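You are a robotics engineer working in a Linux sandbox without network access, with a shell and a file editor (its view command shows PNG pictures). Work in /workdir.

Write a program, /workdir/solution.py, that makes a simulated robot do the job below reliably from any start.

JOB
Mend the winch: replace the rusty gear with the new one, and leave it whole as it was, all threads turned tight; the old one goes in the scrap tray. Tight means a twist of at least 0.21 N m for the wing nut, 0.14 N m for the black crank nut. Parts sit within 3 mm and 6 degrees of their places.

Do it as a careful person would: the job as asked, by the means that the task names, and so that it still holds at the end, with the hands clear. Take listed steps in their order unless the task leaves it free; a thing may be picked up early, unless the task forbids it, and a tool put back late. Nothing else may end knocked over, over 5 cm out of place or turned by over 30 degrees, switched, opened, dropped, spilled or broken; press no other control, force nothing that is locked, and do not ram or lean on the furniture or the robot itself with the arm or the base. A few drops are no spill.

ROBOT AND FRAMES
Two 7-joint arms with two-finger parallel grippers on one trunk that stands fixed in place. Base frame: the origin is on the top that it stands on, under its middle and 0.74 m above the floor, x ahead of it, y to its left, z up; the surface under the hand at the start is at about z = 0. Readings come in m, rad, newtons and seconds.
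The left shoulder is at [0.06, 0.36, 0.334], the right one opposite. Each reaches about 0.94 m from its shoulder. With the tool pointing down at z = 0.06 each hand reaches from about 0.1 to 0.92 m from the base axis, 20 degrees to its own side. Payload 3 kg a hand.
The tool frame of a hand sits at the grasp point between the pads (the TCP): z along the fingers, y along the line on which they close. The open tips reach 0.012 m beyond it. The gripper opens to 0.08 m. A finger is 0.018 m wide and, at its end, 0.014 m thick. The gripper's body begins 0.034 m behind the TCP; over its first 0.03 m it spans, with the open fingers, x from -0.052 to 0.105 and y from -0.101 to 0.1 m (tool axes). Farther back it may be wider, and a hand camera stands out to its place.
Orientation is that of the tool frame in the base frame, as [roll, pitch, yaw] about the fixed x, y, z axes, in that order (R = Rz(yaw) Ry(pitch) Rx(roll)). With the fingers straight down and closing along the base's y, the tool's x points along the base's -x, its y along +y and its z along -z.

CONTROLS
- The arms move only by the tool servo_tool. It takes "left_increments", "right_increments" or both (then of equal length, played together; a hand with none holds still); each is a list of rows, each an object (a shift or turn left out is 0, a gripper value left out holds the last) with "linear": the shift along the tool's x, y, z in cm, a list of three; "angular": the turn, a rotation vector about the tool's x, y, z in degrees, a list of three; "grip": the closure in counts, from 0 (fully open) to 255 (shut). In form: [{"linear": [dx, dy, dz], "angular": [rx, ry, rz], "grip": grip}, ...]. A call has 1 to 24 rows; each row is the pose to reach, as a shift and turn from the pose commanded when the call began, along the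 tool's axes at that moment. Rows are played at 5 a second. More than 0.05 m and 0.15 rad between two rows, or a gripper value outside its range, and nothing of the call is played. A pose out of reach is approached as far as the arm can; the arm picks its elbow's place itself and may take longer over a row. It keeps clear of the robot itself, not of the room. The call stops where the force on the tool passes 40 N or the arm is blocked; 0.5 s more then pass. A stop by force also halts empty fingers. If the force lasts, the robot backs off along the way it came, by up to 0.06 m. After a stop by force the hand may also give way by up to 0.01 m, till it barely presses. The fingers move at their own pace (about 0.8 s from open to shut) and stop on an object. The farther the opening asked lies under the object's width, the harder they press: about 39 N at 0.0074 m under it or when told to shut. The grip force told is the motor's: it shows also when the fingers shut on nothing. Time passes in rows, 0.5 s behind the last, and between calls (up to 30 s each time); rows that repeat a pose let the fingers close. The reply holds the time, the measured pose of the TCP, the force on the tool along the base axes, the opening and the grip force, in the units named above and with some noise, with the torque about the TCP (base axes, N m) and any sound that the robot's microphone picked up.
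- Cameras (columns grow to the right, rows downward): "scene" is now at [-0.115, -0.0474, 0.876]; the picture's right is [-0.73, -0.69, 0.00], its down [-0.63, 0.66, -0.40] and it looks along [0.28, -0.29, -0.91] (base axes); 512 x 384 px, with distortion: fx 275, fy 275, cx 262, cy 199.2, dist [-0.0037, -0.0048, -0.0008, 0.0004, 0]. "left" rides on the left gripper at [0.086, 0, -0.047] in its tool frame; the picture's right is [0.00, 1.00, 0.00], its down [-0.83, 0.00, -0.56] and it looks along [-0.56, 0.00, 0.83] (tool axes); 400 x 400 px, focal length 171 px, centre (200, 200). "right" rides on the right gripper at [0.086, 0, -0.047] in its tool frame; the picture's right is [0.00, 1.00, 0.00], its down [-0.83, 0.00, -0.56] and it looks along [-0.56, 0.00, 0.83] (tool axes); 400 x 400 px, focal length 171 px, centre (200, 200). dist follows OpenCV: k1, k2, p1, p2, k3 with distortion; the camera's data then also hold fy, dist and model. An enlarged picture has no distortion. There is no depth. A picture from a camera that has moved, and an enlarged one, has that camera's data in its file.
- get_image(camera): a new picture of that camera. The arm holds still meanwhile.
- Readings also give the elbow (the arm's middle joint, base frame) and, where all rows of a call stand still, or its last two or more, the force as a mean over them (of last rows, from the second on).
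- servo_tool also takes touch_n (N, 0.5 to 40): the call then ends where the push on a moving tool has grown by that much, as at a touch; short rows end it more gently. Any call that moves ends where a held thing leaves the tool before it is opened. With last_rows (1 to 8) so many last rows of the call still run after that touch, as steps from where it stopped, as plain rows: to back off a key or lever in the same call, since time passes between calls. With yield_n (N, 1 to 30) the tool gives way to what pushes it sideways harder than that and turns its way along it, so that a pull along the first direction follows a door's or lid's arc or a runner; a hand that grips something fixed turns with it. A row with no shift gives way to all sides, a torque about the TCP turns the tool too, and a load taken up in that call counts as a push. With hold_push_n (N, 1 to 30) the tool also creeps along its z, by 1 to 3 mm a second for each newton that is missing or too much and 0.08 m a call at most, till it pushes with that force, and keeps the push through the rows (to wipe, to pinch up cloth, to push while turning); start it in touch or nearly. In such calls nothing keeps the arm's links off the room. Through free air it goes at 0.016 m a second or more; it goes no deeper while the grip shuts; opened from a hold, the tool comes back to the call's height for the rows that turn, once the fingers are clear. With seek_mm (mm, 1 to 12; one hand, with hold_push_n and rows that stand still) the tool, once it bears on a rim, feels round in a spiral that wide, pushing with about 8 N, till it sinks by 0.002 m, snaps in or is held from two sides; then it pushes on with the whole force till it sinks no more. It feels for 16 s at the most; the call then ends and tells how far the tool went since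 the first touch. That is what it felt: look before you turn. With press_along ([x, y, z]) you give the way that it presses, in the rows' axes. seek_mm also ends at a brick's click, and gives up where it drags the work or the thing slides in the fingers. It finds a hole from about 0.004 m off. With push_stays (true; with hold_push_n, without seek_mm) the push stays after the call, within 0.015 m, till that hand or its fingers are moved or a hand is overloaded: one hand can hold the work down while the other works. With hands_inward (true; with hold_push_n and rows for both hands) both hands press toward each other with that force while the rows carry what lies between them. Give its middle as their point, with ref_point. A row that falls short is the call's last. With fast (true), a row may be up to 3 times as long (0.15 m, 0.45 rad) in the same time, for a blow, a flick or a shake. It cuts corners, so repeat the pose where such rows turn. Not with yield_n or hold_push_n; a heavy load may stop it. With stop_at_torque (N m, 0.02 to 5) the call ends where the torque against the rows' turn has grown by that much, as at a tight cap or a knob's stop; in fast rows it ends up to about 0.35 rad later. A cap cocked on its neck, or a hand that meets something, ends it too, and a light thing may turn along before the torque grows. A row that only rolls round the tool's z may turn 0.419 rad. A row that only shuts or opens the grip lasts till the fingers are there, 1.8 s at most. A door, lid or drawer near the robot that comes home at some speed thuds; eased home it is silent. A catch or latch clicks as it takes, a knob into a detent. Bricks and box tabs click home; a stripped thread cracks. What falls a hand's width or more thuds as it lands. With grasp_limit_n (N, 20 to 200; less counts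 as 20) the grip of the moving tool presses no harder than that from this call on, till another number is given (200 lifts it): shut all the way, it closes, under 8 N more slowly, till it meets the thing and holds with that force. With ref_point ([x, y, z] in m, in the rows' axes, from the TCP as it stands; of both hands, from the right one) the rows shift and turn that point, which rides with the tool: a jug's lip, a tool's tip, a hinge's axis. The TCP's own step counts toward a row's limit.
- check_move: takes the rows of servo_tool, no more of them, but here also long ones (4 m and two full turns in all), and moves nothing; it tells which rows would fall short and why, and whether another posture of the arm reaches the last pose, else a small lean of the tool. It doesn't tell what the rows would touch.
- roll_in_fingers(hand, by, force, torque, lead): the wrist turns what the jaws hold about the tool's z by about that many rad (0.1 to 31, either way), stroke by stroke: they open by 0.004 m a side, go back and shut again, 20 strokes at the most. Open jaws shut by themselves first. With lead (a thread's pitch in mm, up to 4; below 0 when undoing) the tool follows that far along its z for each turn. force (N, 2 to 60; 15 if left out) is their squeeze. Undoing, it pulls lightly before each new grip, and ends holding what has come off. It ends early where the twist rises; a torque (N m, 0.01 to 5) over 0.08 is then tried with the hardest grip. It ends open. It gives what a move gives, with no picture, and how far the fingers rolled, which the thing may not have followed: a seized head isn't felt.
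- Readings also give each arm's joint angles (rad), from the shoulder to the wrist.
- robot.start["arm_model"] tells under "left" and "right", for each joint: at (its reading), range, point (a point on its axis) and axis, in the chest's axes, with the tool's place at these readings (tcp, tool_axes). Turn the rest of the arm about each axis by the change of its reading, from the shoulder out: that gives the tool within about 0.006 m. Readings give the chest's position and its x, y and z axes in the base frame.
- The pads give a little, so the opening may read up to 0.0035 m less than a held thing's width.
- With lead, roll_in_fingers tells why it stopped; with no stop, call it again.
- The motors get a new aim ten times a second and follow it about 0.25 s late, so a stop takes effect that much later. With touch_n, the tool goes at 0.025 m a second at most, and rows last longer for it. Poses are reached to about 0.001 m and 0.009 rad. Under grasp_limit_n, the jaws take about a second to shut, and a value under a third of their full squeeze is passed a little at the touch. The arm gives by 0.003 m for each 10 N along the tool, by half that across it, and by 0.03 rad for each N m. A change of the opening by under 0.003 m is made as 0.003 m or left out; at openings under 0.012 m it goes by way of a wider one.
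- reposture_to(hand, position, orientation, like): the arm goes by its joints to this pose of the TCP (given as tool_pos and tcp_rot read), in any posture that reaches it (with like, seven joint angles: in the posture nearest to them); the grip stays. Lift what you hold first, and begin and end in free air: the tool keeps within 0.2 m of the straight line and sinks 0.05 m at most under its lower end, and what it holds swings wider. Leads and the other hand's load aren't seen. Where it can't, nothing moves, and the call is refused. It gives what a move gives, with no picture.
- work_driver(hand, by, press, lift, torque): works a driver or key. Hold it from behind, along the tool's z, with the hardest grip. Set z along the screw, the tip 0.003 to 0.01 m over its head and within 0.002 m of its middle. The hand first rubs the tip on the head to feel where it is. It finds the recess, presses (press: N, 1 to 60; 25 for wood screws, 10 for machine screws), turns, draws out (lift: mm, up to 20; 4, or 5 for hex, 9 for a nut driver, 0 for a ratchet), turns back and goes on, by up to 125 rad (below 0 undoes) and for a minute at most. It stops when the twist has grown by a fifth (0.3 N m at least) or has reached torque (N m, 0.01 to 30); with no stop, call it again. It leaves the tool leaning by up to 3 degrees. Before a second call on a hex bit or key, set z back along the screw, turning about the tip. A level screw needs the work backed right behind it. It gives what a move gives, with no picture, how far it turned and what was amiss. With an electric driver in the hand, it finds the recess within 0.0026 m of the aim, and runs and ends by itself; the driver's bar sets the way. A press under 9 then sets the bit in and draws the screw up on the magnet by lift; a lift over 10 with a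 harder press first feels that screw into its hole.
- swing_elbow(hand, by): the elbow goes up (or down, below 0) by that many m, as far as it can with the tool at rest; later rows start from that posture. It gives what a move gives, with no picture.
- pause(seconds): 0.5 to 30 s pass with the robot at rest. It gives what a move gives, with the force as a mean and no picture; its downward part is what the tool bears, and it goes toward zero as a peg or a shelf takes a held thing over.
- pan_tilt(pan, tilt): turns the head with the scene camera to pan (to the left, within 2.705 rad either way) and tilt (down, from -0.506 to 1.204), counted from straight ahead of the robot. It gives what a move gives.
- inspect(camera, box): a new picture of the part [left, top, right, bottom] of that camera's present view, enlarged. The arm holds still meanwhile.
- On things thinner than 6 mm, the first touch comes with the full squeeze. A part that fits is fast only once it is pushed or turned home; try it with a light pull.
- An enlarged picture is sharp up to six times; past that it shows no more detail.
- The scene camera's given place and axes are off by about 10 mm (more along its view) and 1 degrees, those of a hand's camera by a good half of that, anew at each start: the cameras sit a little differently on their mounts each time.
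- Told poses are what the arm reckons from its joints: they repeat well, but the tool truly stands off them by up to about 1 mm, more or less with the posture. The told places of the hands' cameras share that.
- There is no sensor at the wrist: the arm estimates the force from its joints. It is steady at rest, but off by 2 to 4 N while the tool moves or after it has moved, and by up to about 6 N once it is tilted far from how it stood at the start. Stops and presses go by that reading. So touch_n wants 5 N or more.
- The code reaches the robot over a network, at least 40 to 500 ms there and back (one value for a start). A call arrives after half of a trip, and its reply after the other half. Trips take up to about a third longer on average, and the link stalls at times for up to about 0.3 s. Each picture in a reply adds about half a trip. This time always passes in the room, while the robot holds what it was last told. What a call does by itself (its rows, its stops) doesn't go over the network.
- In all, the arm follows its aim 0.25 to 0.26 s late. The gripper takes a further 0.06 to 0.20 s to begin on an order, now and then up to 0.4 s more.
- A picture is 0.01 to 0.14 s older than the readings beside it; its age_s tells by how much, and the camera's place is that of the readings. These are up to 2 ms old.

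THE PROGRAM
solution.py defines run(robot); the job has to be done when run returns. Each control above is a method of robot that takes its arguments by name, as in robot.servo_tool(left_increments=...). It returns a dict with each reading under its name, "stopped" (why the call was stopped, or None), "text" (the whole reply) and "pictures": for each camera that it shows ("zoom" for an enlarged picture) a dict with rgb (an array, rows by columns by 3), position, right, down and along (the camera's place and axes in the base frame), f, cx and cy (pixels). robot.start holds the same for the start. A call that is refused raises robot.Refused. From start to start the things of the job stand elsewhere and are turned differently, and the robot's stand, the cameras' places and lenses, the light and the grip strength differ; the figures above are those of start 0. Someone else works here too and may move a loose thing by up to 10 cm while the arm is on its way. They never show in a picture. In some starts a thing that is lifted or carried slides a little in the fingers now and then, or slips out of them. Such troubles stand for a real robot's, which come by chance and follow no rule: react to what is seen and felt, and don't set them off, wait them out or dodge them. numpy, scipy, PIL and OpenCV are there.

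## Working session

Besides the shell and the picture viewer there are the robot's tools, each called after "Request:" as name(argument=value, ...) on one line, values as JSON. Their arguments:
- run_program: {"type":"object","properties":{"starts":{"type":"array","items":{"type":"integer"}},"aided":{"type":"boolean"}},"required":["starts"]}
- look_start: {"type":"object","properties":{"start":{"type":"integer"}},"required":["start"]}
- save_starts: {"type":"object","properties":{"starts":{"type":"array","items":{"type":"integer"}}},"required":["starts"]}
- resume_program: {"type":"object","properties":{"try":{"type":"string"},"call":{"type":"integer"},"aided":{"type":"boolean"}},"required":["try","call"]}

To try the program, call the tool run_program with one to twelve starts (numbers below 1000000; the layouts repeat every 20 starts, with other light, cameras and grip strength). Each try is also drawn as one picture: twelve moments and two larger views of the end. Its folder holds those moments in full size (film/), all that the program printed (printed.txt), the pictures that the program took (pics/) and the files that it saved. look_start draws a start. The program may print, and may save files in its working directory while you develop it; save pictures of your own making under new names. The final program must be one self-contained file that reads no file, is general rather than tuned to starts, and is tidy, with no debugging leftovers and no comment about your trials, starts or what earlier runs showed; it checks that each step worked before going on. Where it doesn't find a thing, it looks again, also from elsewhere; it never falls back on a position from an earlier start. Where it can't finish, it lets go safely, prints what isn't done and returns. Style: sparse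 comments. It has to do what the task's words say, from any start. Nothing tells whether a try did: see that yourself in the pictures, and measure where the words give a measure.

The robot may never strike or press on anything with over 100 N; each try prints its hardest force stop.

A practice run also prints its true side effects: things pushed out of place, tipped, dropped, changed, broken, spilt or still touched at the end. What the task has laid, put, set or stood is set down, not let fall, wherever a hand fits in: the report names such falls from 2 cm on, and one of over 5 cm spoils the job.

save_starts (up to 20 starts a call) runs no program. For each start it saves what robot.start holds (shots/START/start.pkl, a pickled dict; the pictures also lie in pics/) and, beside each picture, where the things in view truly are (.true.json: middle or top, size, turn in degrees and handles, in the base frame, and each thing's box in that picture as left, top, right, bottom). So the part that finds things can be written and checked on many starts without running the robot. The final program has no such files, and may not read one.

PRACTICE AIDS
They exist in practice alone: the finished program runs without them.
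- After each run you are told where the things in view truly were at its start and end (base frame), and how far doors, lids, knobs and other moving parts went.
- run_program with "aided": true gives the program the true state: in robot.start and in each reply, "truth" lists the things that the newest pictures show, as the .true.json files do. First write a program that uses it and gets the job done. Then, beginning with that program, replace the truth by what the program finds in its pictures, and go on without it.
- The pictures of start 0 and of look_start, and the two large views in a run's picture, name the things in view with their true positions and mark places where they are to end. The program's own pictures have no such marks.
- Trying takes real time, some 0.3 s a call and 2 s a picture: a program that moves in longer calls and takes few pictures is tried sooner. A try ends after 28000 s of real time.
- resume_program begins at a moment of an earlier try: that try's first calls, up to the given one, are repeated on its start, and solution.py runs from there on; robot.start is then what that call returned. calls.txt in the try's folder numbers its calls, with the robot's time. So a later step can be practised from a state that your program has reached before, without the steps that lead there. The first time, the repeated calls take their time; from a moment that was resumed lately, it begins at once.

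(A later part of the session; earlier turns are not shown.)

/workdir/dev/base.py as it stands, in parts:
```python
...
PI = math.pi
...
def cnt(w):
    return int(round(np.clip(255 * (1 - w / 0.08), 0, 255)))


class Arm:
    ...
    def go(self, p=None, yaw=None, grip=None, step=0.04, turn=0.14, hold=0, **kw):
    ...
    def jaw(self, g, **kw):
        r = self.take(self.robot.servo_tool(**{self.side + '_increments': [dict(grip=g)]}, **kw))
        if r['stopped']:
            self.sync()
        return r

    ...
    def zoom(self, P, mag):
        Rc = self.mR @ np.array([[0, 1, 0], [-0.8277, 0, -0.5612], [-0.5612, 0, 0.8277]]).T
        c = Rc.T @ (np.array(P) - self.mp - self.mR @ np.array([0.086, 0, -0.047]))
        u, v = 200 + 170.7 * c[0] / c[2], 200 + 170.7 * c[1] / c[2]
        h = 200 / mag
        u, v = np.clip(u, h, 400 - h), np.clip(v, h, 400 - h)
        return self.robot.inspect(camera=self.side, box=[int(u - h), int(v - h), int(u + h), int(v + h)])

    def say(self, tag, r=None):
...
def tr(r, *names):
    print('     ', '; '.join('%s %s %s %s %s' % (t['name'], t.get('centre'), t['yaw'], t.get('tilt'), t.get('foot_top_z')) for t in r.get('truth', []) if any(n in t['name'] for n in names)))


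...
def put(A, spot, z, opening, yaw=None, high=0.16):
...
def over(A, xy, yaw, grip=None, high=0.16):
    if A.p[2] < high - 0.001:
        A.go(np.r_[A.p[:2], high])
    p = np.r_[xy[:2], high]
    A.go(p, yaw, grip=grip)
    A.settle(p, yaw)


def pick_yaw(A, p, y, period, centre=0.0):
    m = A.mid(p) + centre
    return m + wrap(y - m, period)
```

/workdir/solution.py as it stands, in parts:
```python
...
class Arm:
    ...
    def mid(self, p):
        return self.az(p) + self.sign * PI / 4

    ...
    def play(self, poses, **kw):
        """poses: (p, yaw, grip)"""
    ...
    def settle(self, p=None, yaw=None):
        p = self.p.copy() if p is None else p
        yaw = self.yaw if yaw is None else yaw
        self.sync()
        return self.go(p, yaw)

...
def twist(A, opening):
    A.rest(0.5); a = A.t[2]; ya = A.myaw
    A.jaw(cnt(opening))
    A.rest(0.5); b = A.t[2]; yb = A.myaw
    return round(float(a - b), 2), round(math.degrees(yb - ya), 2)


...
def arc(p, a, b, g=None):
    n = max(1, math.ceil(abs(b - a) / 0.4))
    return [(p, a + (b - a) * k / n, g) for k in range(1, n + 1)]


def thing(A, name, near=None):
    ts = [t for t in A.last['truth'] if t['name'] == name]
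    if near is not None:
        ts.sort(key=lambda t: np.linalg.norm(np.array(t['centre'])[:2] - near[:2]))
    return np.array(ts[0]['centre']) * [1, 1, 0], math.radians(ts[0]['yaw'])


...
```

```bash
cd /workdir; ls runs/012_start5 runs/012_start5/pics; cat runs/012_start5/printed.txt | tail -60; cat shots/5/pics/*.true.json 2>/dev/null | head -80; ls shots/5 shots/5/pics
```

```text
runs/012_start5:
calls.txt
film
film.png
pics
printed.txt
solution.py

runs/012_start5/pics:
000_left.json
000_left.png
000_right.json
000_right.png
000_scene.json
000_scene.png
038_zoom.json
038_zoom.png
088_zoom.json
088_zoom.png
096_zoom.json
096_zoom.png
123_zoom.json
123_zoom.png
130_zoom.json
130_zoom.png
134_zoom.json
134_zoom.png
143_zoom.json
143_zoom.png
153_zoom.json
153_zoom.png
158_zoom.json
158_zoom.png
159_zoom.json
159_zoom.png
161_zoom.json
161_zoom.png
162_zoom.json
162_zoom.png
164_zoom.json
164_zoom.png
165_zoom.json
165_zoom.png
stroke 5.32 t 176.7 p [343.7 271.7  87.4] e [ 0.1 -0.  -1.9] yaw 200.7 e -0.14 f [ 0.8 -3.4 -3.7] tq [ 0.19 -0.06 -0.12] w 0.0023 q3 0.85 q7 -1.90  
      winch frame [0.337, 0.196, 0.055] -95.0 0 [0.0, 0.11]; wing nut [0.343, 0.272, 0.073] 21.0 0 [0.063, 0.082]; wing nut [0.331, 0.12, 0.067] -95.0 0 [0.058, 0.077]
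stroke 5.82 t 182.5 p [343.1 271.4  87.7] e [-0.5 -0.3 -2.1] yaw 200.7 e -0.14 f [ 0.  -3.3 -4. ] tq [ 0.07  0.04 -0.13] w 0.0023 q3 0.86 q7 -1.90  
      winch frame [0.337, 0.196, 0.055] -95.0 0 [0.0, 0.11]; wing nut [0.343, 0.272, 0.073] -159.0 0 [0.064, 0.083]; wing nut [0.331, 0.12, 0.067] -95.0 0 [0.058, 0.077]
stroke 6.32 t 188.4 p [343.2 271.8  90.4] e [-0.4  0.1  0.1] yaw 200.9 e 0.09 f [ 0.6 -0.9 -0.7] tq [ 0.19 -0.2  -0.21] w 0.0023 q3 0.86 q7 -1.90  
      winch frame [0.337, 0.196, 0.055] -95.0 0 [0.0, 0.11]; wing nut [0.343, 0.272, 0.076] 21.0 0 [0.067, 0.086]; wing nut [0.331, 0.12, 0.067] -95.0 0 [0.058, 0.077]
      wing nut [0.343, 0.272, 0.088] 21.0 0 [0.079, 0.098]; wing nut [0.331, 0.12, 0.067] -95.0 0 [0.058, 0.077]; black crank nut [0.199, 0.2, 0.008] -73.0 0 [0.0, 0.016]
set t 196.2 p [199.1 140.9  23.6] e [0. 0. 0.] yaw 119.1 e 0.00 f [ 1.3 -0.6  0.9] tq [ 0.12 -0.12 -0.09] w 0.0023 q3 0.60 q7 -0.22 stopped in row 4 (right hand): the force on the tool changed by as much as was asked; the commanded pose now lies on the row's line, as far along as the tool got 
open t 197.3 p [199.1 140.9  23.5] e [ 0.   0.  -0.1] yaw 119.1 e 0.00 f [ 1.3 -0.2  0.1] tq [ 0.13 -0.13 -0.09] w 0.0203 q3 0.60 q7 -0.22  
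      wing nut [0.199, 0.141, 0.01] -61.0 0 [0.0, 0.019]; wing nut [0.331, 0.12, 0.067] -95.0 0 [0.058, 0.077]
down t 203.5 p [329.7 119.6  81.4] e [-0.7 -0.7 -0.1] yaw 85.1 e 0.12 f [-0.5 -0.3  0. ] tq [-0.13 -0.19  0.06] w 0.0133 q3 0.61 q7 -0.05  
grip t 204.7 p [330.3 119.7  81.6] e [-0.1 -0.6  0.1] yaw 85.1 e 0.12 f [ 1.4 -1.8  0.9] tq [-0.41 -0.24 -0.04] w 0.0024 q3 0.61 q7 -0.05  
stroke 0.31 t 206.5 p [329.8 120.2  81.9] e [-0.6 -0.1 -2.4] yaw 195.5 e -0.10 f [ 1.4  1.6 -6.1] tq [ 0.11 -0.16  0.01] w 0.0024 q3 0.92 q7 -1.76  
      winch frame [0.336, 0.196, 0.055] -95.0 0 [0.0, 0.11]; wing nut [0.199, 0.141, 0.01] -61.0 0 [0.0, 0.019]; wing nut [0.329, 0.12, 0.068] 15.0 0 [0.058, 0.077]
stroke 0.81 t 212.4 p [329.1 119.6  81.6] e [-1.3 -0.7 -3.2] yaw 195.9 e 0.25 f [ 1.3  1.3 -9.8] tq [ 0.12 -0.11 -0.03] w 0.0024 q3 0.94 q7 -1.76  
      winch frame [0.336, 0.195, 0.055] -95.0 0 [0.0, 0.11]; wing nut [0.199, 0.141, 0.01] -61.0 0 [0.0, 0.019]; wing nut [0.329, 0.12, 0.068] -164.0 0 [0.059, 0.078]
stroke 1.31 t 218.3 p [328.9 119.6  83. ] e [-1.5 -0.7 -2.3] yaw 195.9 e 0.25 f [-3.9 -3.1 -5.4] tq [ 0.15 -0.27 -0.08] w 0.0023 q3 0.94 q7 -1.76  
      winch frame [0.336, 0.195, 0.055] -95.0 0 [0.0, 0.11]; wing nut [0.199, 0.141, 0.01] -61.0 0 [0.0, 0.019]; wing nut [0.329, 0.12, 0.069] 16.0 0 [0.059, 0.078]
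stroke 1.81 t 224.2 p [328.  119.2  83. ] e [-2.4 -1.1 -2.8] yaw 196.0 e 0.36 f [-1.8 -2.3 -4.5] tq [ 0.11 -0.05  0.02] w 0.0026 q3 0.95 q7 -1.75  
      winch frame [0.336, 0.195, 0.055] -95.0 0 [0.0, 0.11]; wing nut [0.199, 0.141, 0.01] -61.0 0 [0.0, 0.019]; wing nut [0.328, 0.12, 0.069] -164.0 0 [0.06, 0.079]
stroke 2.31 t 230.0 p [328.5 119.   83.4] e [-1.9 -1.3 -2.9] yaw 195.9 e 0.25 f [-2.5 -0.8 -7.8] tq [ 0.05 -0.03  0.  ] w 0.0026 q3 0.96 q7 -1.75  
      winch frame [0.336, 0.195, 0.055] -95.0 0 [0.0, 0.11]; wing nut [0.199, 0.141, 0.01] -61.0 0 [0.0, 0.019]; wing nut [0.329, 0.119, 0.07] 16.0 0 [0.06, 0.079]
stroke 2.81 t 235.9 p [328.7 119.2  84.3] e [-1.7 -1.1 -2.5] yaw 196.1 e 0.48 f [-1.6 -1.8 -5.7] tq [-0.11 -0.04 -0.05] w 0.0024 q3 0.97 q7 -1.75  
      winch frame [0.336, 0.195, 0.055] -95.0 0 [0.0, 0.11]; wing nut [0.199, 0.141, 0.01] -61.0 0 [0.0, 0.019]; wing nut [0.329, 0.119, 0.07] -164.0 0 [0.061, 0.08]
stroke 3.31 t 241.9 p [328.9 119.2  84.8] e [-1.5 -1.1 -2.5] yaw 196.0 e 0.42 f [-3.  -1.2 -6. ] tq [-0.17  0.04 -0.09] w 0.0024 q3 0.96 q7 -1.75  
      winch frame [0.336, 0.195, 0.055] -95.0 0 [0.0, 0.11]; wing nut [0.199, 0.141, 0.01] -61.0 0 [0.0, 0.019]; wing nut [0.329, 0.119, 0.071] 16.0 0 [0.061, 0.08]
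stroke 3.81 t 247.8 p [329.  119.2  85.4] e [-1.4 -1.1 -2.4] yaw 196.1 e 0.48 f [-2.3 -2.9 -5.9] tq [ 0.23 -0.14 -0.01] w 0.0024 q3 0.97 q7 -1.75  
      winch frame [0.336, 0.195, 0.055] -95.0 0 [0.0, 0.11]; wing nut [0.199, 0.141, 0.01] -61.0 0 [0.0, 0.019]; wing nut [0.329, 0.119, 0.071] -164.0 0 [0.062, 0.081]
stroke 4.31 t 253.8 p [329.  119.2  85.3] e [-1.4 -1.1 -3. ] yaw 196.1 e 0.48 f [-1.8 -1.8 -6.8] tq [ 0.19 -0.2   0.03] w 0.0024 q3 0.98 q7 -1.75  
      winch frame [0.336, 0.195, 0.055] -95.0 0 [0.0, 0.11]; wing nut [0.199, 0.141, 0.01] -61.0 0 [0.0, 0.019]; wing nut [0.329, 0.119, 0.072] 16.0 0 [0.062, 0.081]
stroke 4.81 t 259.7 p [329.  119.2  85.9] e [-1.4 -1.1 -2.9] yaw 195.9 e 0.31 f [-1.9 -2.7 -7.3] tq [ 0.12 -0.11  0.07] w 0.0024 q3 0.99 q7 -1.74  
      winch frame [0.336, 0.195, 0.055] -95.0 0 [0.0, 0.11]; wing nut [0.199, 0.141, 0.01] -61.0 0 [0.0, 0.019]; wing nut [0.329, 0.119, 0.072] -164.0 0 [0.063, 0.082]
stroke 5.31 t 265.6 p [328.7 119.1  86.5] e [-1.7 -1.2 -2.8] yaw 196.1 e 0.48 f [-2.2 -2.7 -7.3] tq [ 0.15 -0.03  0.  ] w 0.0024 q3 0.99 q7 -1.74  
      winch frame [0.336, 0.195, 0.055] -95.0 0 [0.0, 0.11]; wing nut [0.199, 0.141, 0.01] -61.0 0 [0.0, 0.019]; wing nut [0.329, 0.119, 0.073] 16.0 0 [0.063, 0.082]
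stroke 5.81 t 271.5 p [329.  119.2  87.3] e [-1.4 -1.1 -2.5] yaw 195.9 e 0.25 f [-0.6 -3.6 -5. ] tq [ 0.17 -0.17 -0.02] w 0.0023 q3 0.99 q7 -1.74  
      winch frame [0.336, 0.195, 0.055] -95.0 0 [0.0, 0.11]; wing nut [0.199, 0.141, 0.01] -61.0 0 [0.0, 0.019]; wing nut [0.329, 0.119, 0.073] -164.0 0 [0.064, 0.083]
stroke 6.31 t 277.3 p [328.9 119.9  89. ] e [-1.5 -0.4 -1.3] yaw 195.9 e 0.31 f [-0.6 -3.7 -1.9] tq [ 0.16 -0.04 -0.19] w 0.0024 q3 1.01 q7 -1.74  
      winch frame [0.336, 0.195, 0.055] -95.0 0 [0.0, 0.11]; wing nut [0.199, 0.141, 0.01] -61.0 0 [0.0, 0.019]; wing nut [0.329, 0.12, 0.075] 16.0 0 [0.065, 0.085]
stroke 6.81 t 283.2 p [329.6 119.7  90.2] e [-0.8 -0.6 -0.6] yaw 195.7 e 0.08 f [-0.4 -1.4 -0.8] tq [ 0.21 -0.23 -0.11] w 0.0023 q3 1.02 q7 -1.73  
      winch frame [0.336, 0.195, 0.055] -95.0 0 [0.0, 0.11]; wing nut [0.199, 0.141, 0.01] -61.0 0 [0.0, 0.019]; wing nut [0.33, 0.12, 0.076] -164.0 1 [0.067, 0.086]
      wing nut [0.199, 0.141, 0.01] -61.0 0 [0.0, 0.019]; wing nut [0.329, 0.12, 0.089] -164.0 1 [0.079, 0.098]; black crank nut [0.199, 0.2, 0.008] -73.0 0 [0.0, 0.016]
set t 290.8 p [198.8  89.4  23.4] e [0. 0. 0.] yaw 117.6 e 0.00 f [ 1.  -1.1  0.3] tq [ 0.07 -0.06 -0.06] w 0.0023 q3 0.65 q7 -0.12 stopped in row 4 (right hand): the force on the tool changed by as much as was asked; the commanded pose now lies on the row's line, as far along as the tool got 
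open t 291.8 p [198.8  89.4  23.3] e [ 0.   0.  -0.1] yaw 117.6 e 0.00 f [ 1.  -0.7 -0.5] tq [ 0.08 -0.05 -0.07] w 0.0203 q3 0.65 q7 -0.12  
      wing nut [0.199, 0.141, 0.01] -61.0 0 [0.0, 0.019]; wing nut [0.199, 0.089, 0.01] 118.0 0 [0.0, 0.019]
down t 301.0 p [340.3 224.6  69.9] e [0.9 0.7 0.9] yaw 85.3 e 0.29 f [0.3 0.3 1.6] tq [-0.25 -0.2   0.03] w 0.07 q3 0.64 q7 0.04  
grip t 302.8 p [340.  224.6  69.5] e [0.6 0.7 0.5] yaw 84.9 e -0.11 f [ 0.6 -0.8  0.7] tq [ 0.21 -0.03  0.  ] w 0.0517 q3 0.64 q7 0.05  
rest t 303.9 p [340.  224.6  69.5] e [0.6 0.7 0.5] yaw 84.9 e -0.11 f [ 1.  -0.8  0.6] tq [ 0.13 -0.02 -0.02] w 0.0517 q3 0.64 q7 0.05  
up t 305.5 p [340.2 224.9  90.2] e [0.8 1.  1.2] yaw 84.9 e -0.11 f [ 0.4  0.1 -4. ] tq [ 0.2  -0.01 -0.18] w 0.0517 q3 0.66 q7 0.03  
      winch frame [0.336, 0.195, 0.055] -95.0 0 [0.0, 0.11]; winch cover plate [0.337, 0.195, 0.08] -95.0 0 [0.074, 0.087]; rusty gear [0.333, 0.166, 0.056] -95.0 0 [0.012, 0.099]
up t 307.2 p [339.5 224.8 109.8] e [0.1 0.9 0.8] yaw 84.9 e -0.11 f [ 0.8 -0.9 -5.6] tq [ 0.03 -0.09 -0.1 ] w 0.0517 q3 0.68 q7 0.02  
      winch frame [0.336, 0.195, 0.055] -95.0 0 [0.0, 0.11]; winch cover plate [0.337, 0.195, 0.1] -95.0 0 [0.094, 0.107]; rusty gear [0.333, 0.166, 0.056] -95.0 0 [0.012, 0.099]
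up t 308.6 p [340.1 224.4 129.4] e [0.7 0.5 0.4] yaw 84.9 e -0.11 f [ 0.7 -1.5 -4.6] tq [ 0.14 -0.11 -0.05] w 0.0517 q3 0.70 q7 0.00  
      winch frame [0.336, 0.195, 0.055] -95.0 0 [0.0, 0.11]; winch cover plate [0.337, 0.195, 0.12] -95.0 0 [0.114, 0.126]; rusty gear [0.333, 0.166, 0.056] -95.0 0 [0.012, 0.099]
up t 310.0 p [339.6 224.6 149.3] e [0.2 0.7 0.3] yaw 84.9 e -0.11 f [ 1.1 -0.7 -4.2] tq [ 0.09 -0.08 -0.34] w 0.0517 q3 0.73 q7 -0.01  
      winch frame [0.336, 0.195, 0.055] -95.0 0 [0.0, 0.11]; winch cover plate [0.337, 0.195, 0.14] -95.0 0 [0.134, 0.146]; rusty gear [0.333, 0.166, 0.056] -95.0 0 [0.012, 0.099]
rest t 312.1 p [339.4 224.2 169.5] e [-0.   0.3  0.5] yaw 84.9 e -0.11 f [ 1.  -0.2 -5.1] tq [ 0.1   0.01 -0.02] w 0.0517 q3 0.75 q7 -0.03  
set t 317.8 p [131.6 130.9  15.6] e [0. 0. 0.] yaw 84.9 e 0.00 f [ 0.1  0.  -3.3] tq [ 0.13 -0.19  0.1 ] w 0.0517 q3 0.55 q7 0.56 stopped in row 4 (right hand): the force on the tool changed by as much as was asked; the commanded pose now lies on the row's line, as far along as the tool got 
open t 319.0 p [131.6 130.9  15.5] e [ 0.   0.  -0.1] yaw 84.9 e 0.00 f [ 0.   0.3 -0.7] tq [-0.04 -0.22  0.05] w 0.0697 q3 0.55 q7 0.56  
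      winch cover plate [0.129, 0.101, 0.006] -95.0 0 [0.0, 0.012]
      winch frame [0.336, 0.195, 0.055] -95.0 0 [0.0, 0.11]; winch cover plate [0.129, 0.101, 0.006] -95.0 0 [0.0, 0.012]; rusty gear [0.333, 0.166, 0.056] -95.0 0 [0.012, 0.099]
{"time_s": 0.0, "things": [{"name": "winch frame", "centre": [0.337, 0.196, 0.055], "size": [0.19, 0.1, 0.11], "yaw": -95.0, "tilt": 0, "foot_top_z": [0.0, 0.11], "box": [0, 58, 87, 123]}, {"name": "new gear", "centre": [0.358, 0.058, 0.044], "size": [0.03, 0.03, 0.087], "yaw": 88.0, "tilt": 0, "foot_top_z": [0.0, 0.087]}, {"name": "winch cover plate", "centre": [0.337, 0.196, 0.06], "size": [0.184, 0.052, 0.012], "yaw": -95.0, "tilt": 0, "foot_top_z": [0.054, 0.066], "box": [0, 75, 67, 112]}, {"name": "winch crank", "centre": [0.37, 0.164, 0.106], "size": [0.029, 0.102, 0.048], "yaw": -95.0, "tilt": 2, "foot_top_z": [0.08, 0.132], "box": [0, 131, 9, 147]}, {"name": "wing nut", "centre": [0.343, 0.272, 0.067], "size": [0.033, 0.015, 0.019], "yaw": -95.0, "tilt": 0, "foot_top_z": [0.058, 0.077], "box": [33, 92, 57, 102]}, {"name": "wing nut", "centre": [0.331, 0.12, 0.067], "size": [0.033, 0.015, 0.019], "yaw": -95.0, "tilt": 0, "foot_top_z": [0.058, 0.077]}, {"name": "black crank nut", "centre": [0.334, 0.167, 0.108], "size": [0.03, 0.03, 0.016], "yaw": -95.0, "tilt": 0, "foot_top_z": [0.1, 0.116]}, {"name": "rusty gear", "centre": [0.335, 0.167, 0.056], "size": [0.03, 0.03, 0.087], "yaw": -95.0, "tilt": 0, "foot_top_z": [0.012, 0.099]}, {"name": "winch scrap", "top": [0.291, -0.176, 0.004], "size": [0.144, 0.114], "yaw": -85.0}, {"name": "leaflet", "centre": [0.557, 0.156, 0.133], "size": [0.42, 0.193, 0.265], "yaw": -86.0, "tilt": 0, "foot_top_z": [0.0, 0.265], "box": [0, 146, 147, 294]}, {"name": "oil can", "centre": [0.63, 0.58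, 0.093], "size": [0.186, 0.078, 0.186], "yaw": -75.0, "tilt": 0, "foot_top_z": [0.0, 0.186], "handles": [[0.654, 0.492, 0.06]], "box": [184, 199, 269, 257]}, {"name": "wire brush", "centre": [0.62, -0.32, 0.02], "size": [0.266, 0.03, 0.04], "yaw": -98.0, "tilt": 0, "foot_top_z": [0.0, 0.04], "handles": [[0.631, -0.245, 0.033]]}]}{"time_s": 0.0, "things": [{"name": "winch frame", "centre": [0.337, 0.196, 0.055], "size": [0.19, 0.1, 0.11], "yaw": -95.0, "tilt": 0, "foot_top_z": [0.0, 0.11]}, {"name": "new gear", "centre": [0.358, 0.058, 0.044], "size": [0.03, 0.03, 0.087], "yaw": 88.0, "tilt": 0, "foot_top_z": [0.0, 0.087]}, {"name": "winch cover plate", "centre": [0.337, 0.196, 0.06], "size": [0.184, 0.052, 0.012], "yaw": -95.0, "tilt": 0, "foot_top_z": [0.054, 0.066]}, {"name": "winch crank", "centre": [0.37, 0.164, 0.106], "size": [0.029, 0.102, 0.048], "yaw": -95.0, "tilt": 2, "foot_top_z": [0.08, 0.132]}, {"name": "wing nut", "centre": [0.343, 0.272, 0.067], "size": [0.033, 0.015, 0.019], "yaw": -95.0, "tilt": 0, "foot_top_z": [0.058, 0.077]}, {"name": "wing nut", "centre": [0.331, 0.12, 0.067], "size": [0.033, 0.015, 0.019], "yaw": -95.0, "tilt": 0, "foot_top_z": [0.058, 0.077]}, {"name": "black crank nut", "centre": [0.334, 0.167, 0.108], "size": [0.03, 0.03, 0.016], "yaw": -95.0, "tilt": 0, "foot_top_z": [0.1, 0.116]}, {"name": "rusty gear", "centre": [0.335, 0.167, 0.056], "size": [0.03, 0.03, 0.087], "yaw": -95.0, "tilt": 0, "foot_top_z": [0.012, 0.099]}, {"name": "winch scrap", "top": [0.291, -0.176, 0.004], "size": [0.144, 0.114], "yaw": -85.0}, {"name": "leaflet", "centre": [0.557, 0.156, 0.133], "size": [0.42, 0.193, 0.265], "yaw": -86.0, "tilt": 0, "foot_top_z": [0.0, 0.265], "box": [116, 0, 400, 188]}, {"name": "oil can", "centre": [0.63, 0.58, 0.093], "size":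 [0.186, 0.078, 0.186], "yaw": -75.0, "tilt": 0, "foot_top_z": [0.0, 0.186], "handles": [[0.654, 0.492, 0.06]]}, {"name": "wire brush", "centre": [0.62, -0.32, 0.02], "size": [0.266, 0.03, 0.04], "yaw": -98.0, "tilt": 0, "foot_top_z": [0.0, 0.04], "handles": [[0.631, -0.245, 0.033]], "box": [0, 101, 95, 133]}]}{"time_s": 0.0, "things": [{"name": "winch frame", "centre": [0.337, 0.196, 0.055], "size": [0.19, 0.1, 0.11], "yaw": -95.0, "tilt": 0, "foot_top_z": [0.0, 0.11], "box": [186, 199, 238, 226]}, {"name": "new gear", "centre": [0.358, 0.058, 0.044], "size": [0.03, 0.03, 0.087], "yaw": 88.0, "tilt": 0, "foot_top_z": [0.0, 0.087], "box": [243, 195, 253, 212]}, {"name": "winch cover plate", "centre": [0.337, 0.196, 0.06], "size": [0.184, 0.052, 0.012], "yaw": -95.0, "tilt": 0, "foot_top_z": [0.054, 0.066], "box": [184, 199, 236, 215]}, {"name": "winch crank", "centre": [0.37, 0.164, 0.106], "size": [0.029, 0.102, 0.048], "yaw": -95.0, "tilt": 2, "foot_top_z": [0.08, 0.132], "box": [211, 177, 222, 208]}, {"name": "wing nut", "centre": [0.343, 0.272, 0.067], "size": [0.033, 0.015, 0.019], "yaw": -95.0, "tilt": 0, "foot_top_z": [0.058, 0.077], "box": [184, 203, 193, 208]}, {"name": "wing nut", "centre": [0.331, 0.12, 0.067], "size": [0.033, 0.015, 0.019], "yaw": -95.0, "tilt": 0, "foot_top_z": [0.058, 0.077], "box": [225, 205, 234, 209]}, {"name": "black crank nut", "centre": [0.334, 0.167, 0.108], "size": [0.03, 0.03, 0.016], "yaw": -95.0, "tilt": 0, "foot_top_z": [0.1, 0.116], "box": [210, 197, 219, 206]}, {"name": "rusty gear", "centre": [0.335, 0.167, 0.056], "size": [0.03, 0.03, 0.087], "yaw": -95.0, "tilt": 0, "foot_top_z": [0.012, 0.099], "box": [214, 206, 224, 216]}, {"name": "winch scrap", "top": [0.291, -0.176, 0.004], "size": [0.144, 0.114], "yaw": -85.0}, {"name":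 "leaflet", "centre": [0.557, 0.156, 0.133], "size": [0.42, 0.193, 0.265], "yaw": -86.0, "tilt": 0, "foot_top_z": [0.0, 0.265], "box": [152, 104, 276, 191]}, {"name": "oil can", "centre": [0.63, 0.58, 0.093], "size": [0.186, 0.078, 0.186], "yaw": -75.0, "tilt": 0, "foot_top_z": [0.0, 0.186], "handles": [[0.654, 0.492, 0.06]], "box": [85, 128, 148, 162]}, {"name": "wire brush", "centre": [0.62, -0.32, 0.02], "size": [0.266, 0.03, 0.04], "yaw": -98.0, "tilt": 0, "foot_top_z": [0.0, 0.04], "handles": [[0.631, -0.245, 0.033]], "box": [304, 142, 364, 156]}]}shots/5:
pics
start.pkl

shots/5/pics:
000_left.json
000_left.png
000_left.true.json
000_right.json
000_right.png
000_right.true.json
000_scene.json
000_scene.png
000_scene.true.json
```

```bash
cd /workdir; cat dev/mont.py; python3 dev/mont.py /tmp/m1.png 3 1.3 runs/012_start5/pics/{158,159,161,162,164,165}_zoom.png; python3 dev/mont.py /tmp/m2.png 3 1.3 runs/012_start5/pics/{038,088,096,134,143,153}_zoom.png
```

```text
import sys
from PIL import Image, ImageDraw
# mont.py out cols scale files...
out, cols, sc = sys.argv[1], int(sys.argv[2]), float(sys.argv[3])
ims=[Image.open(f).convert('RGB') for f in sys.argv[4:]]
w=int(max(i.width for i in ims)*sc); h=int(max(i.height for i in ims)*sc)
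rows=(len(ims)+cols-1)//cols
M=Image.new('RGB',(w*cols,h*rows))
for k,i in enumerate(ims):
    i=i.resize((int(i.width*sc),int(i.height*sc)),Image.LANCZOS)
    ImageDraw.Draw(i).text((2,2),'/'.join(sys.argv[4+k].split('/')[-3:]),fill=(255,255,0))
    M.paste(i,((k%cols)*w,(k//cols)*h))
M.save(out)
```

View /tmp/m1.png

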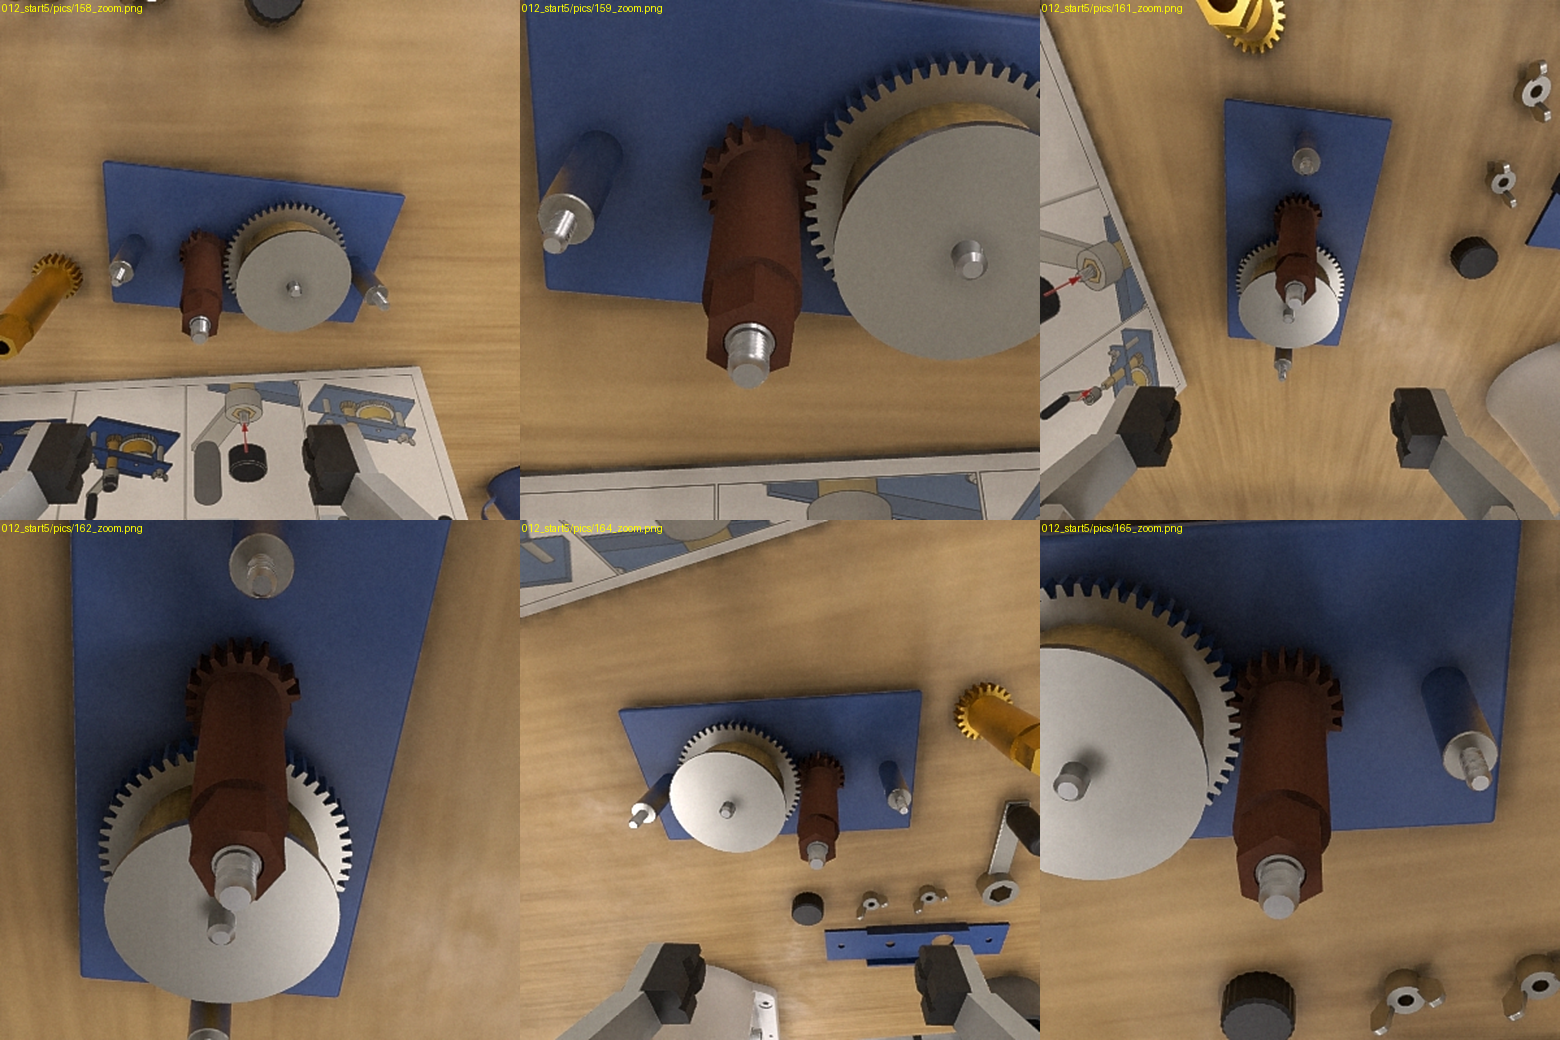

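View /tmp/m2.png

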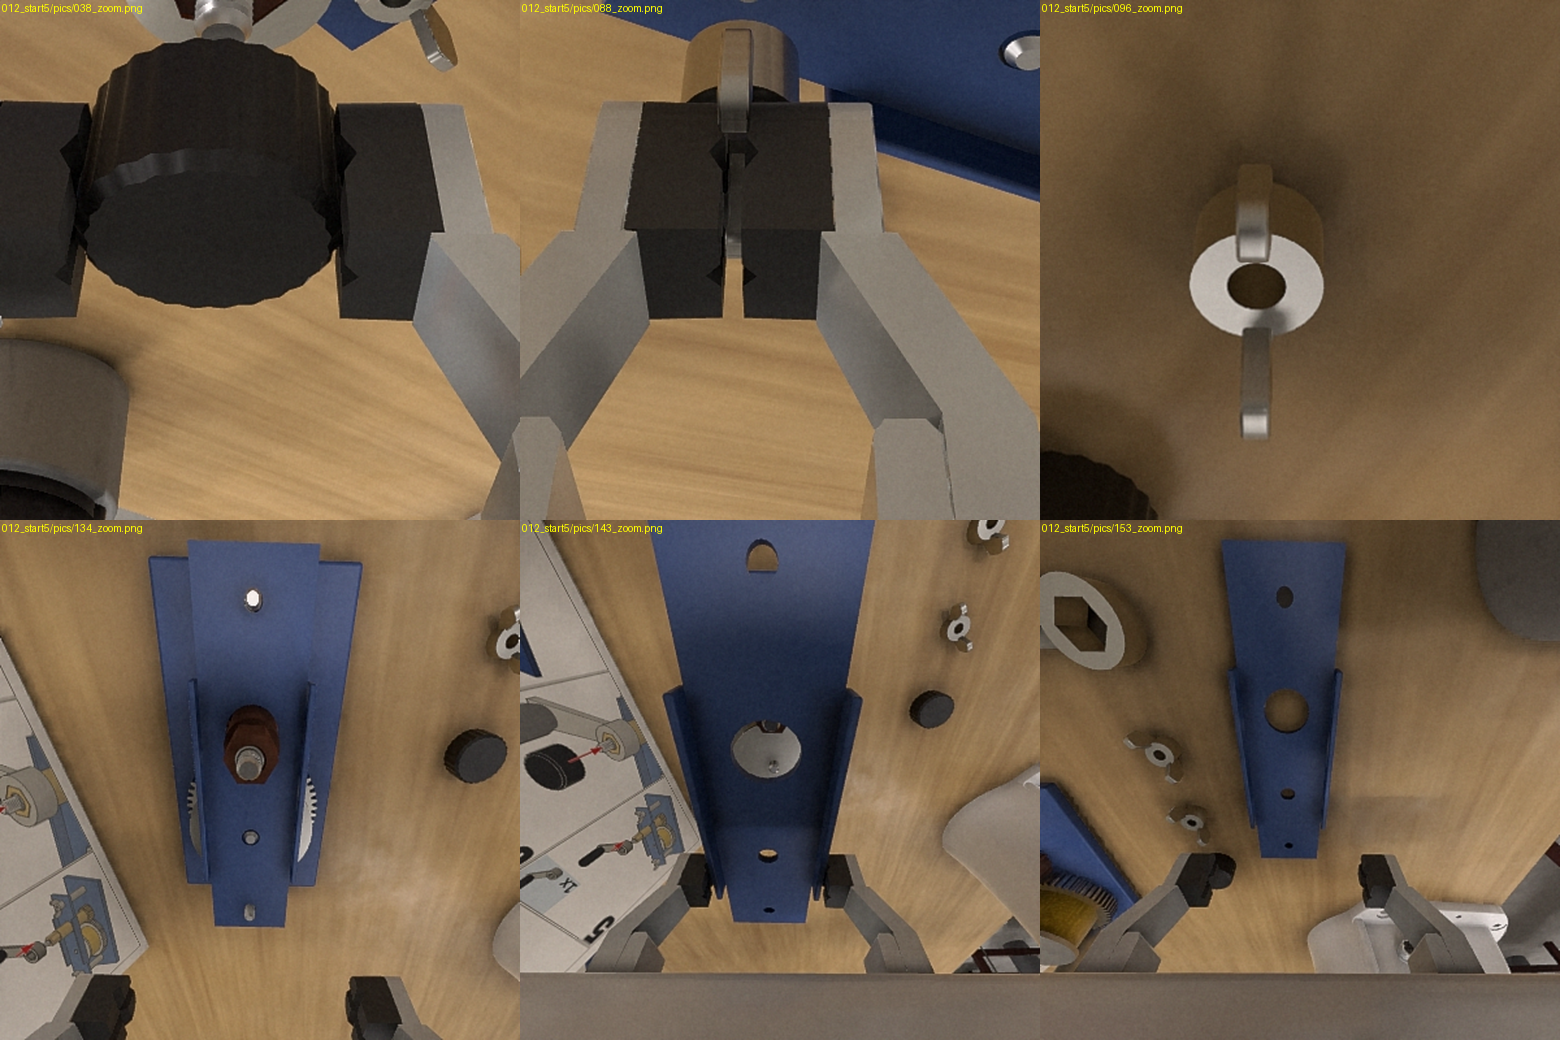

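```bash
cd /workdir; tail -3 runs/012_start5/calls.txt; cat dev/base.py > solution.py; cat >> solution.py <<'EOF'

def run(robot):
    A = Arm(robot, 'right')
    w = np.array([0.336, 0.1955, 0]); yaw = math.radians(-95)
    ex = np.array([math.cos(yaw), math.sin(yaw), 0])
    nut = w + 0.029 * ex
    y0 = yaw + PI / 2
    over(A, nut, y0, cnt(0.035))
    A.say('down', A.go(nut + 0.097 * Z, step=0.02))
    A.say('grip', A.jaw(255))
    A.zoom(A.mp - 0.04 * Z, 2)
    for k in range(6):
        A.say('up', A.go(A.p + 0.02 * Z, step=0.007))
        tr(A.last, 'frame', 'rusty')
    A.zoom(A.mp - 0.06 * Z, 2)
    A.zoom(w + 0.03 * Z, 2)
    put(A, np.array([0.291, -0.176, 0]), 0.089, 0.04, None, 0.215)
    tr(A.zoom(A.mp - 0.1 * Z, 1.5), 'rusty')
    g = np.array([0.358, 0.058, 0])
    yg = pick_yaw(A, g, math.radians(88 + 90), PI / 3, -0.5)
    over(A, g, yg, cnt(0.035), 0.14)
    A.zoom(g + 0.05 * Z, 2.5)
    tr(A.last, 'new gear')
    A.say('down', A.go(g + 0.085 * Z, step=0.02))
    A.say('grip', A.jaw(255))
    A.go(g + 0.21 * Z)
    tr(A.zoom(A.mp - 0.06 * Z, 2), 'new gear')
    over(A, nut, y0, None, 0.205)
    tr(A.zoom(A.mp - 0.06 * Z, 2), 'new gear', 'frame')
    A.zoom(nut + 0.11 * Z, 5)
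    A.say('insert', A.go(nut + 0.18 * Z, step=0.004, touch_n=6))
    tr(A.last, 'new gear', 'frame')
    A.say('insert', A.go(nut + 0.093 * Z, step=0.005, touch_n=6))
    tr(A.last, 'new gear', 'frame')
    A.zoom(A.mp - 0.06 * Z, 2)
    A.say('open', A.jaw(cnt(0.035)))
    A.go(nut + 0.16 * Z)
    tr(A.zoom(nut + 0.06 * Z, 3), 'new gear', 'frame')
EOF
```

```text
131 329.3 s servo_tool
132 329.4 s inspect
133 329.7 s inspect
```

Request:
resume_program(try="012_start5", call=133, aided=true)

```text
start 5: the program ran to its end; ended at 375 s after 38 calls; force stops 0; side effects: none; picture: runs/013_start5/film.png
truly, at the start (base frame, m): winch frame middle [0.337, 0.196, 0.055], turned -95.0 degrees; new gear middle [0.358, 0.058, 0.044], turned 88.0 degrees; winch cover plate middle [0.337, 0.196, 0.06], turned -95.0 degrees; winch crank middle [0.37, 0.164, 0.106], turned -95.0 degrees; wing nut middle [0.343, 0.272, 0.067], turned -95.0 degrees; wing nut middle [0.331, 0.12, 0.067], turned -95.0 degrees; black crank nut middle [0.334, 0.167, 0.108], turned -95.0 degrees; rusty gear middle [0.335, 0.167, 0.056], turned -95.0 degrees; winch scrap top [0.291, -0.176, 0.004], turned -85.0 degrees; leaflet middle [0.557, 0.156, 0.133], turned -86.0 degrees; oil can middle [0.63, 0.58, 0.093], turned -75.0 degrees; wire brush middle [0.62, -0.32, 0.02], turned -98.0 degrees
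truly, at the end (base frame, m): winch frame middle [0.336, 0.195, 0.055], turned -95.0 degrees; new gear middle [0.334, 0.166, 0.056], turned 26.0 degrees; winch cover plate middle [0.129, 0.101, 0.006], turned -95.0 degrees; winch crank middle [0.235, 0.027, 0.024], turned -95.0 degrees; wing nut middle [0.199, 0.141, 0.01], turned -61.0 degrees; wing nut middle [0.199, 0.089, 0.01], turned 118.0 degrees; black crank nut middle [0.199, 0.2, 0.008], turned -73.0 degrees; rusty gear middle [0.291, -0.177, 0.048], turned -95.0 degrees; winch scrap top [0.291, -0.176, 0.004], turned -85.0 degrees; leaflet middle [0.557, 0.156, 0.133], turned -86.0 degrees; scrap tray middle [0.291, -0.176, 0.018], turned -85.0 degrees; oil can middle [0.63, 0.58, 0.093], turned -75.0 degrees
95.0 0 [0.0, 0.11]; rusty gear [0.333, 0.166, 0.136] -95.0 0 [0.092, 0.179]
up t 345.2 p [332.8 165.6 196.9] e [-0.7 -1.  -0.1] yaw -4.9 e 0.10 f [ 0.7 -0.5 -3.2] tq [ 0.12 -0.09 -0.18] w 0.0169 q3 0.58 q7 1.36  
      winch frame [0.336, 0.195, 0.055] -95.0 0 [0.0, 0.11]; rusty gear [0.333, 0.166, 0.156] -95.0 0 [0.112, 0.199]
up t 346.4 p [333.4 165.9 216.3] e [-0.1 -0.7 -0.7] yaw -4.9 e 0.10 f [ 0.  -1.7 -3.2] tq [ 0.22 -0.2  -0.27] w 0.0168 q3 0.60 q7 1.34  
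      winch frame [0.336, 0.195, 0.055] -95.0 0 [0.0, 0.11]; rusty gear [0.334, 0.166, 0.176] -95.0 0 [0.132, 0.219]
set t 352.9 p [ 289.9 -177.2   88.5] e [0. 0. 0.] yaw -4.9 e 0.00 f [ 0.9  0.  -2.3] tq [0.01 0.03 0.03] w 0.0168 q3 0.79 q7 0.50 stopped in row 4 (right hand): the force on the tool changed by as much as was asked; the commanded pose now lies on the row's line, as far along as the tool got 
open t 354.0 p [ 290.7 -176.4   88.4] e [ 0.8  0.8 -0.1] yaw -4.9 e 0.00 f [ 1.3 -1.8 -0.1] tq [ 0.01 -0.02 -0.03] w 0.0398 q3 0.79 q7 0.50  
      rusty gear [0.291, -0.177, 0.048] -95.0 0 [0.004, 0.091]
      new gear [0.358, 0.058, 0.044] 88.0 0 [0.0, 0.087]
down t 359.6 p [357.9  58.2  84.9] e [-0.1  0.2 -0.1] yaw 58.1 e 0.07 f [ 0.5 -0.4 -0.6] tq [-0.02 -0.1  -0.12] w 0.0348 q3 0.64 q7 0.32  
grip t 360.9 p [358.   58.2  85. ] e [0.  0.2 0. ] yaw 58.1 e 0.07 f [ 0.9 -0.7 -0.6] tq [-0.02 -0.11 -0.08] w 0.0169 q3 0.64 q7 0.32  
      new gear [0.357, 0.057, 0.168] 88.0 0 [0.125, 0.212]
      winch frame [0.336, 0.195, 0.055] -95.0 0 [0.0, 0.11]; new gear [0.333, 0.166, 0.165] 26.0 0 [0.121, 0.208]
insert t 368.0 p [333.3 166.5 180.8] e [-0.2 -0.1  0.8] yaw -4.6 e 0.38 f [ 0.2 -1.2 -1.5] tq [ 0.24 -0.29 -0.05] w 0.0169 q3 0.66 q7 1.41  
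      winch frame [0.336, 0.195, 0.055] -95.0 0 [0.0, 0.11]; new gear [0.333, 0.166, 0.139] 26.0 0 [0.096, 0.183]
insert t 372.5 p [334.3 166.4  97.1] e [0. 0. 0.] yaw -4.6 e 0.00 f [ 1.7 -0.7 -3.2] tq [-0.08  0.21  0.17] w 0.0169 q3 0.57 q7 1.50 stopped in row 18 (right hand): the force on the tool changed by as much as was asked; the commanded pose now lies on the row's line, as far along as the tool got 
      winch frame [0.336, 0.195, 0.055] -95.0 0 [0.0, 0.11]; new gear [0.334, 0.166, 0.056] 26.0 0 [0.012, 0.099]
open t 373.9 p [334.3 166.5  97.3] e [0.  0.1 0.2] yaw -4.6 e 0.00 f [ 1.6 -1.  -0.9] tq [0.02 0.02 0.24] w 0.0349 q3 0.57 q7 1.50  
      winch frame [0.336, 0.195, 0.055] -95.0 0 [0.0, 0.11]; new gear [0.334, 0.166, 0.056] 26.0 0 [0.012, 0.099]
```

```bash
cd /workdir; ls runs/013_start5/pics; python3 dev/mont.py /tmp/m1.png 4 1.0 runs/013_start5/pics/*_zoom.png
cat >> solution.py <<'EOF'
    # plate
    pc, py = np.array([0.129, 0.1015, 0]), yaw
    g = pc - 0.028 * ex
    over(A, g, yaw + PI, cnt(0.07))
    A.say('down', A.go(g + 0.0155 * Z, step=0.02))
    A.say('grip', A.jaw(255))
    A.go(g + 0.14 * Z)
    g = w - 0.028 * ex
    over(A, g, yaw + PI, None, 0.14)
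    tr(A.zoom(A.mp, 1), 'plate', 'frame')
    A.say('plate', A.go(g + 0.095 * Z, step=0.005, touch_n=6))
    tr(A.zoom(A.mp, 1), 'plate', 'frame')
    A.say('plate', A.go(g + 0.064 * Z, step=0.004, touch_n=6))
    tr(A.zoom(A.mp, 1), 'plate', 'frame')
    A.say('open', A.jaw(cnt(0.07)))
    A.go(g + 0.16 * Z)
    tr(A.zoom(w + 0.06 * Z, 1.5), 'plate', 'frame')
    for s, spot in [(-1, [0.199, 0.141, 0]), (1, [0.199, 0.089, 0])]:
        spot = np.array(spot)
        over(A, spot, A.mid(spot), cnt(0.02), 0.13)
        c, y = thing(A, 'wing nut', spot)
        y = pick_yaw(A, c, y, PI)
        over(A, c, y, None, 0.13)
        A.say('down', A.go(c + 0.0235 * Z, step=0.02))
        A.say('grip', A.jaw(255))
        c = w + s * 0.076 * ex
        hi = pick_yaw(A, c, yaw, PI, 0.45 + 0.0)
        hi = A.mid(c) + PI / 2
        over(A, c, hi, None, 0.135)
        A.go(c + 0.097 * Z)
        A.settle(c + 0.097 * Z, hi)
        tr(A.zoom(A.mp - 0.018 * Z, 4), 'wing', 'frame')
        A.say('touch', A.go(c + 0.082 * Z, step=0.003, touch_n=5))
        tr(A.zoom(A.mp - 0.018 * Z, 4), 'wing', 'frame')
        z = A.mp[2] - 0.001
        for k in range(16):
            p = c + z * Z
            z -= 0.0005
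            poses = arc(p, hi, hi - PI)
            poses = [(c + (z + 0.0005 * (1 - (i + 1) / len(poses))) * Z, q[1], None) for i, q in enumerate(poses)]
            r = A.say('stroke %d' % k, A.play(poses, stop_at_torque=0.3))
            tr(A.last, 'wing', 'frame')
            if r['stopped'] or abs(A.myaw - (hi - PI)) > 0.1:
                print('twist', twist(A, 0.013))
                break
            p = c + z * Z
            lo = hi - PI
            A.play([(p, lo, None), (p, lo, cnt(0.013)), (p + 0.0095 * Z, lo, None)] + arc(p + 0.0095 * Z, lo, hi) + [(p, hi, None), (p, hi, None), (p, hi, 255)])
        A.go(A.p + 0.04 * Z)
        tr(A.zoom(c + 0.07 * Z, 4), 'wing', 'frame')
EOF
```

```text
166_zoom.json
166_zoom.png
173_zoom.json
173_zoom.png
180_zoom.json
180_zoom.png
181_zoom.json
181_zoom.png
189_zoom.json
189_zoom.png
192_zoom.json
192_zoom.png
196_zoom.json
196_zoom.png
199_zoom.json
199_zoom.png
200_zoom.json
200_zoom.png
203_zoom.json
203_zoom.png
207_zoom.json
207_zoom.png
```

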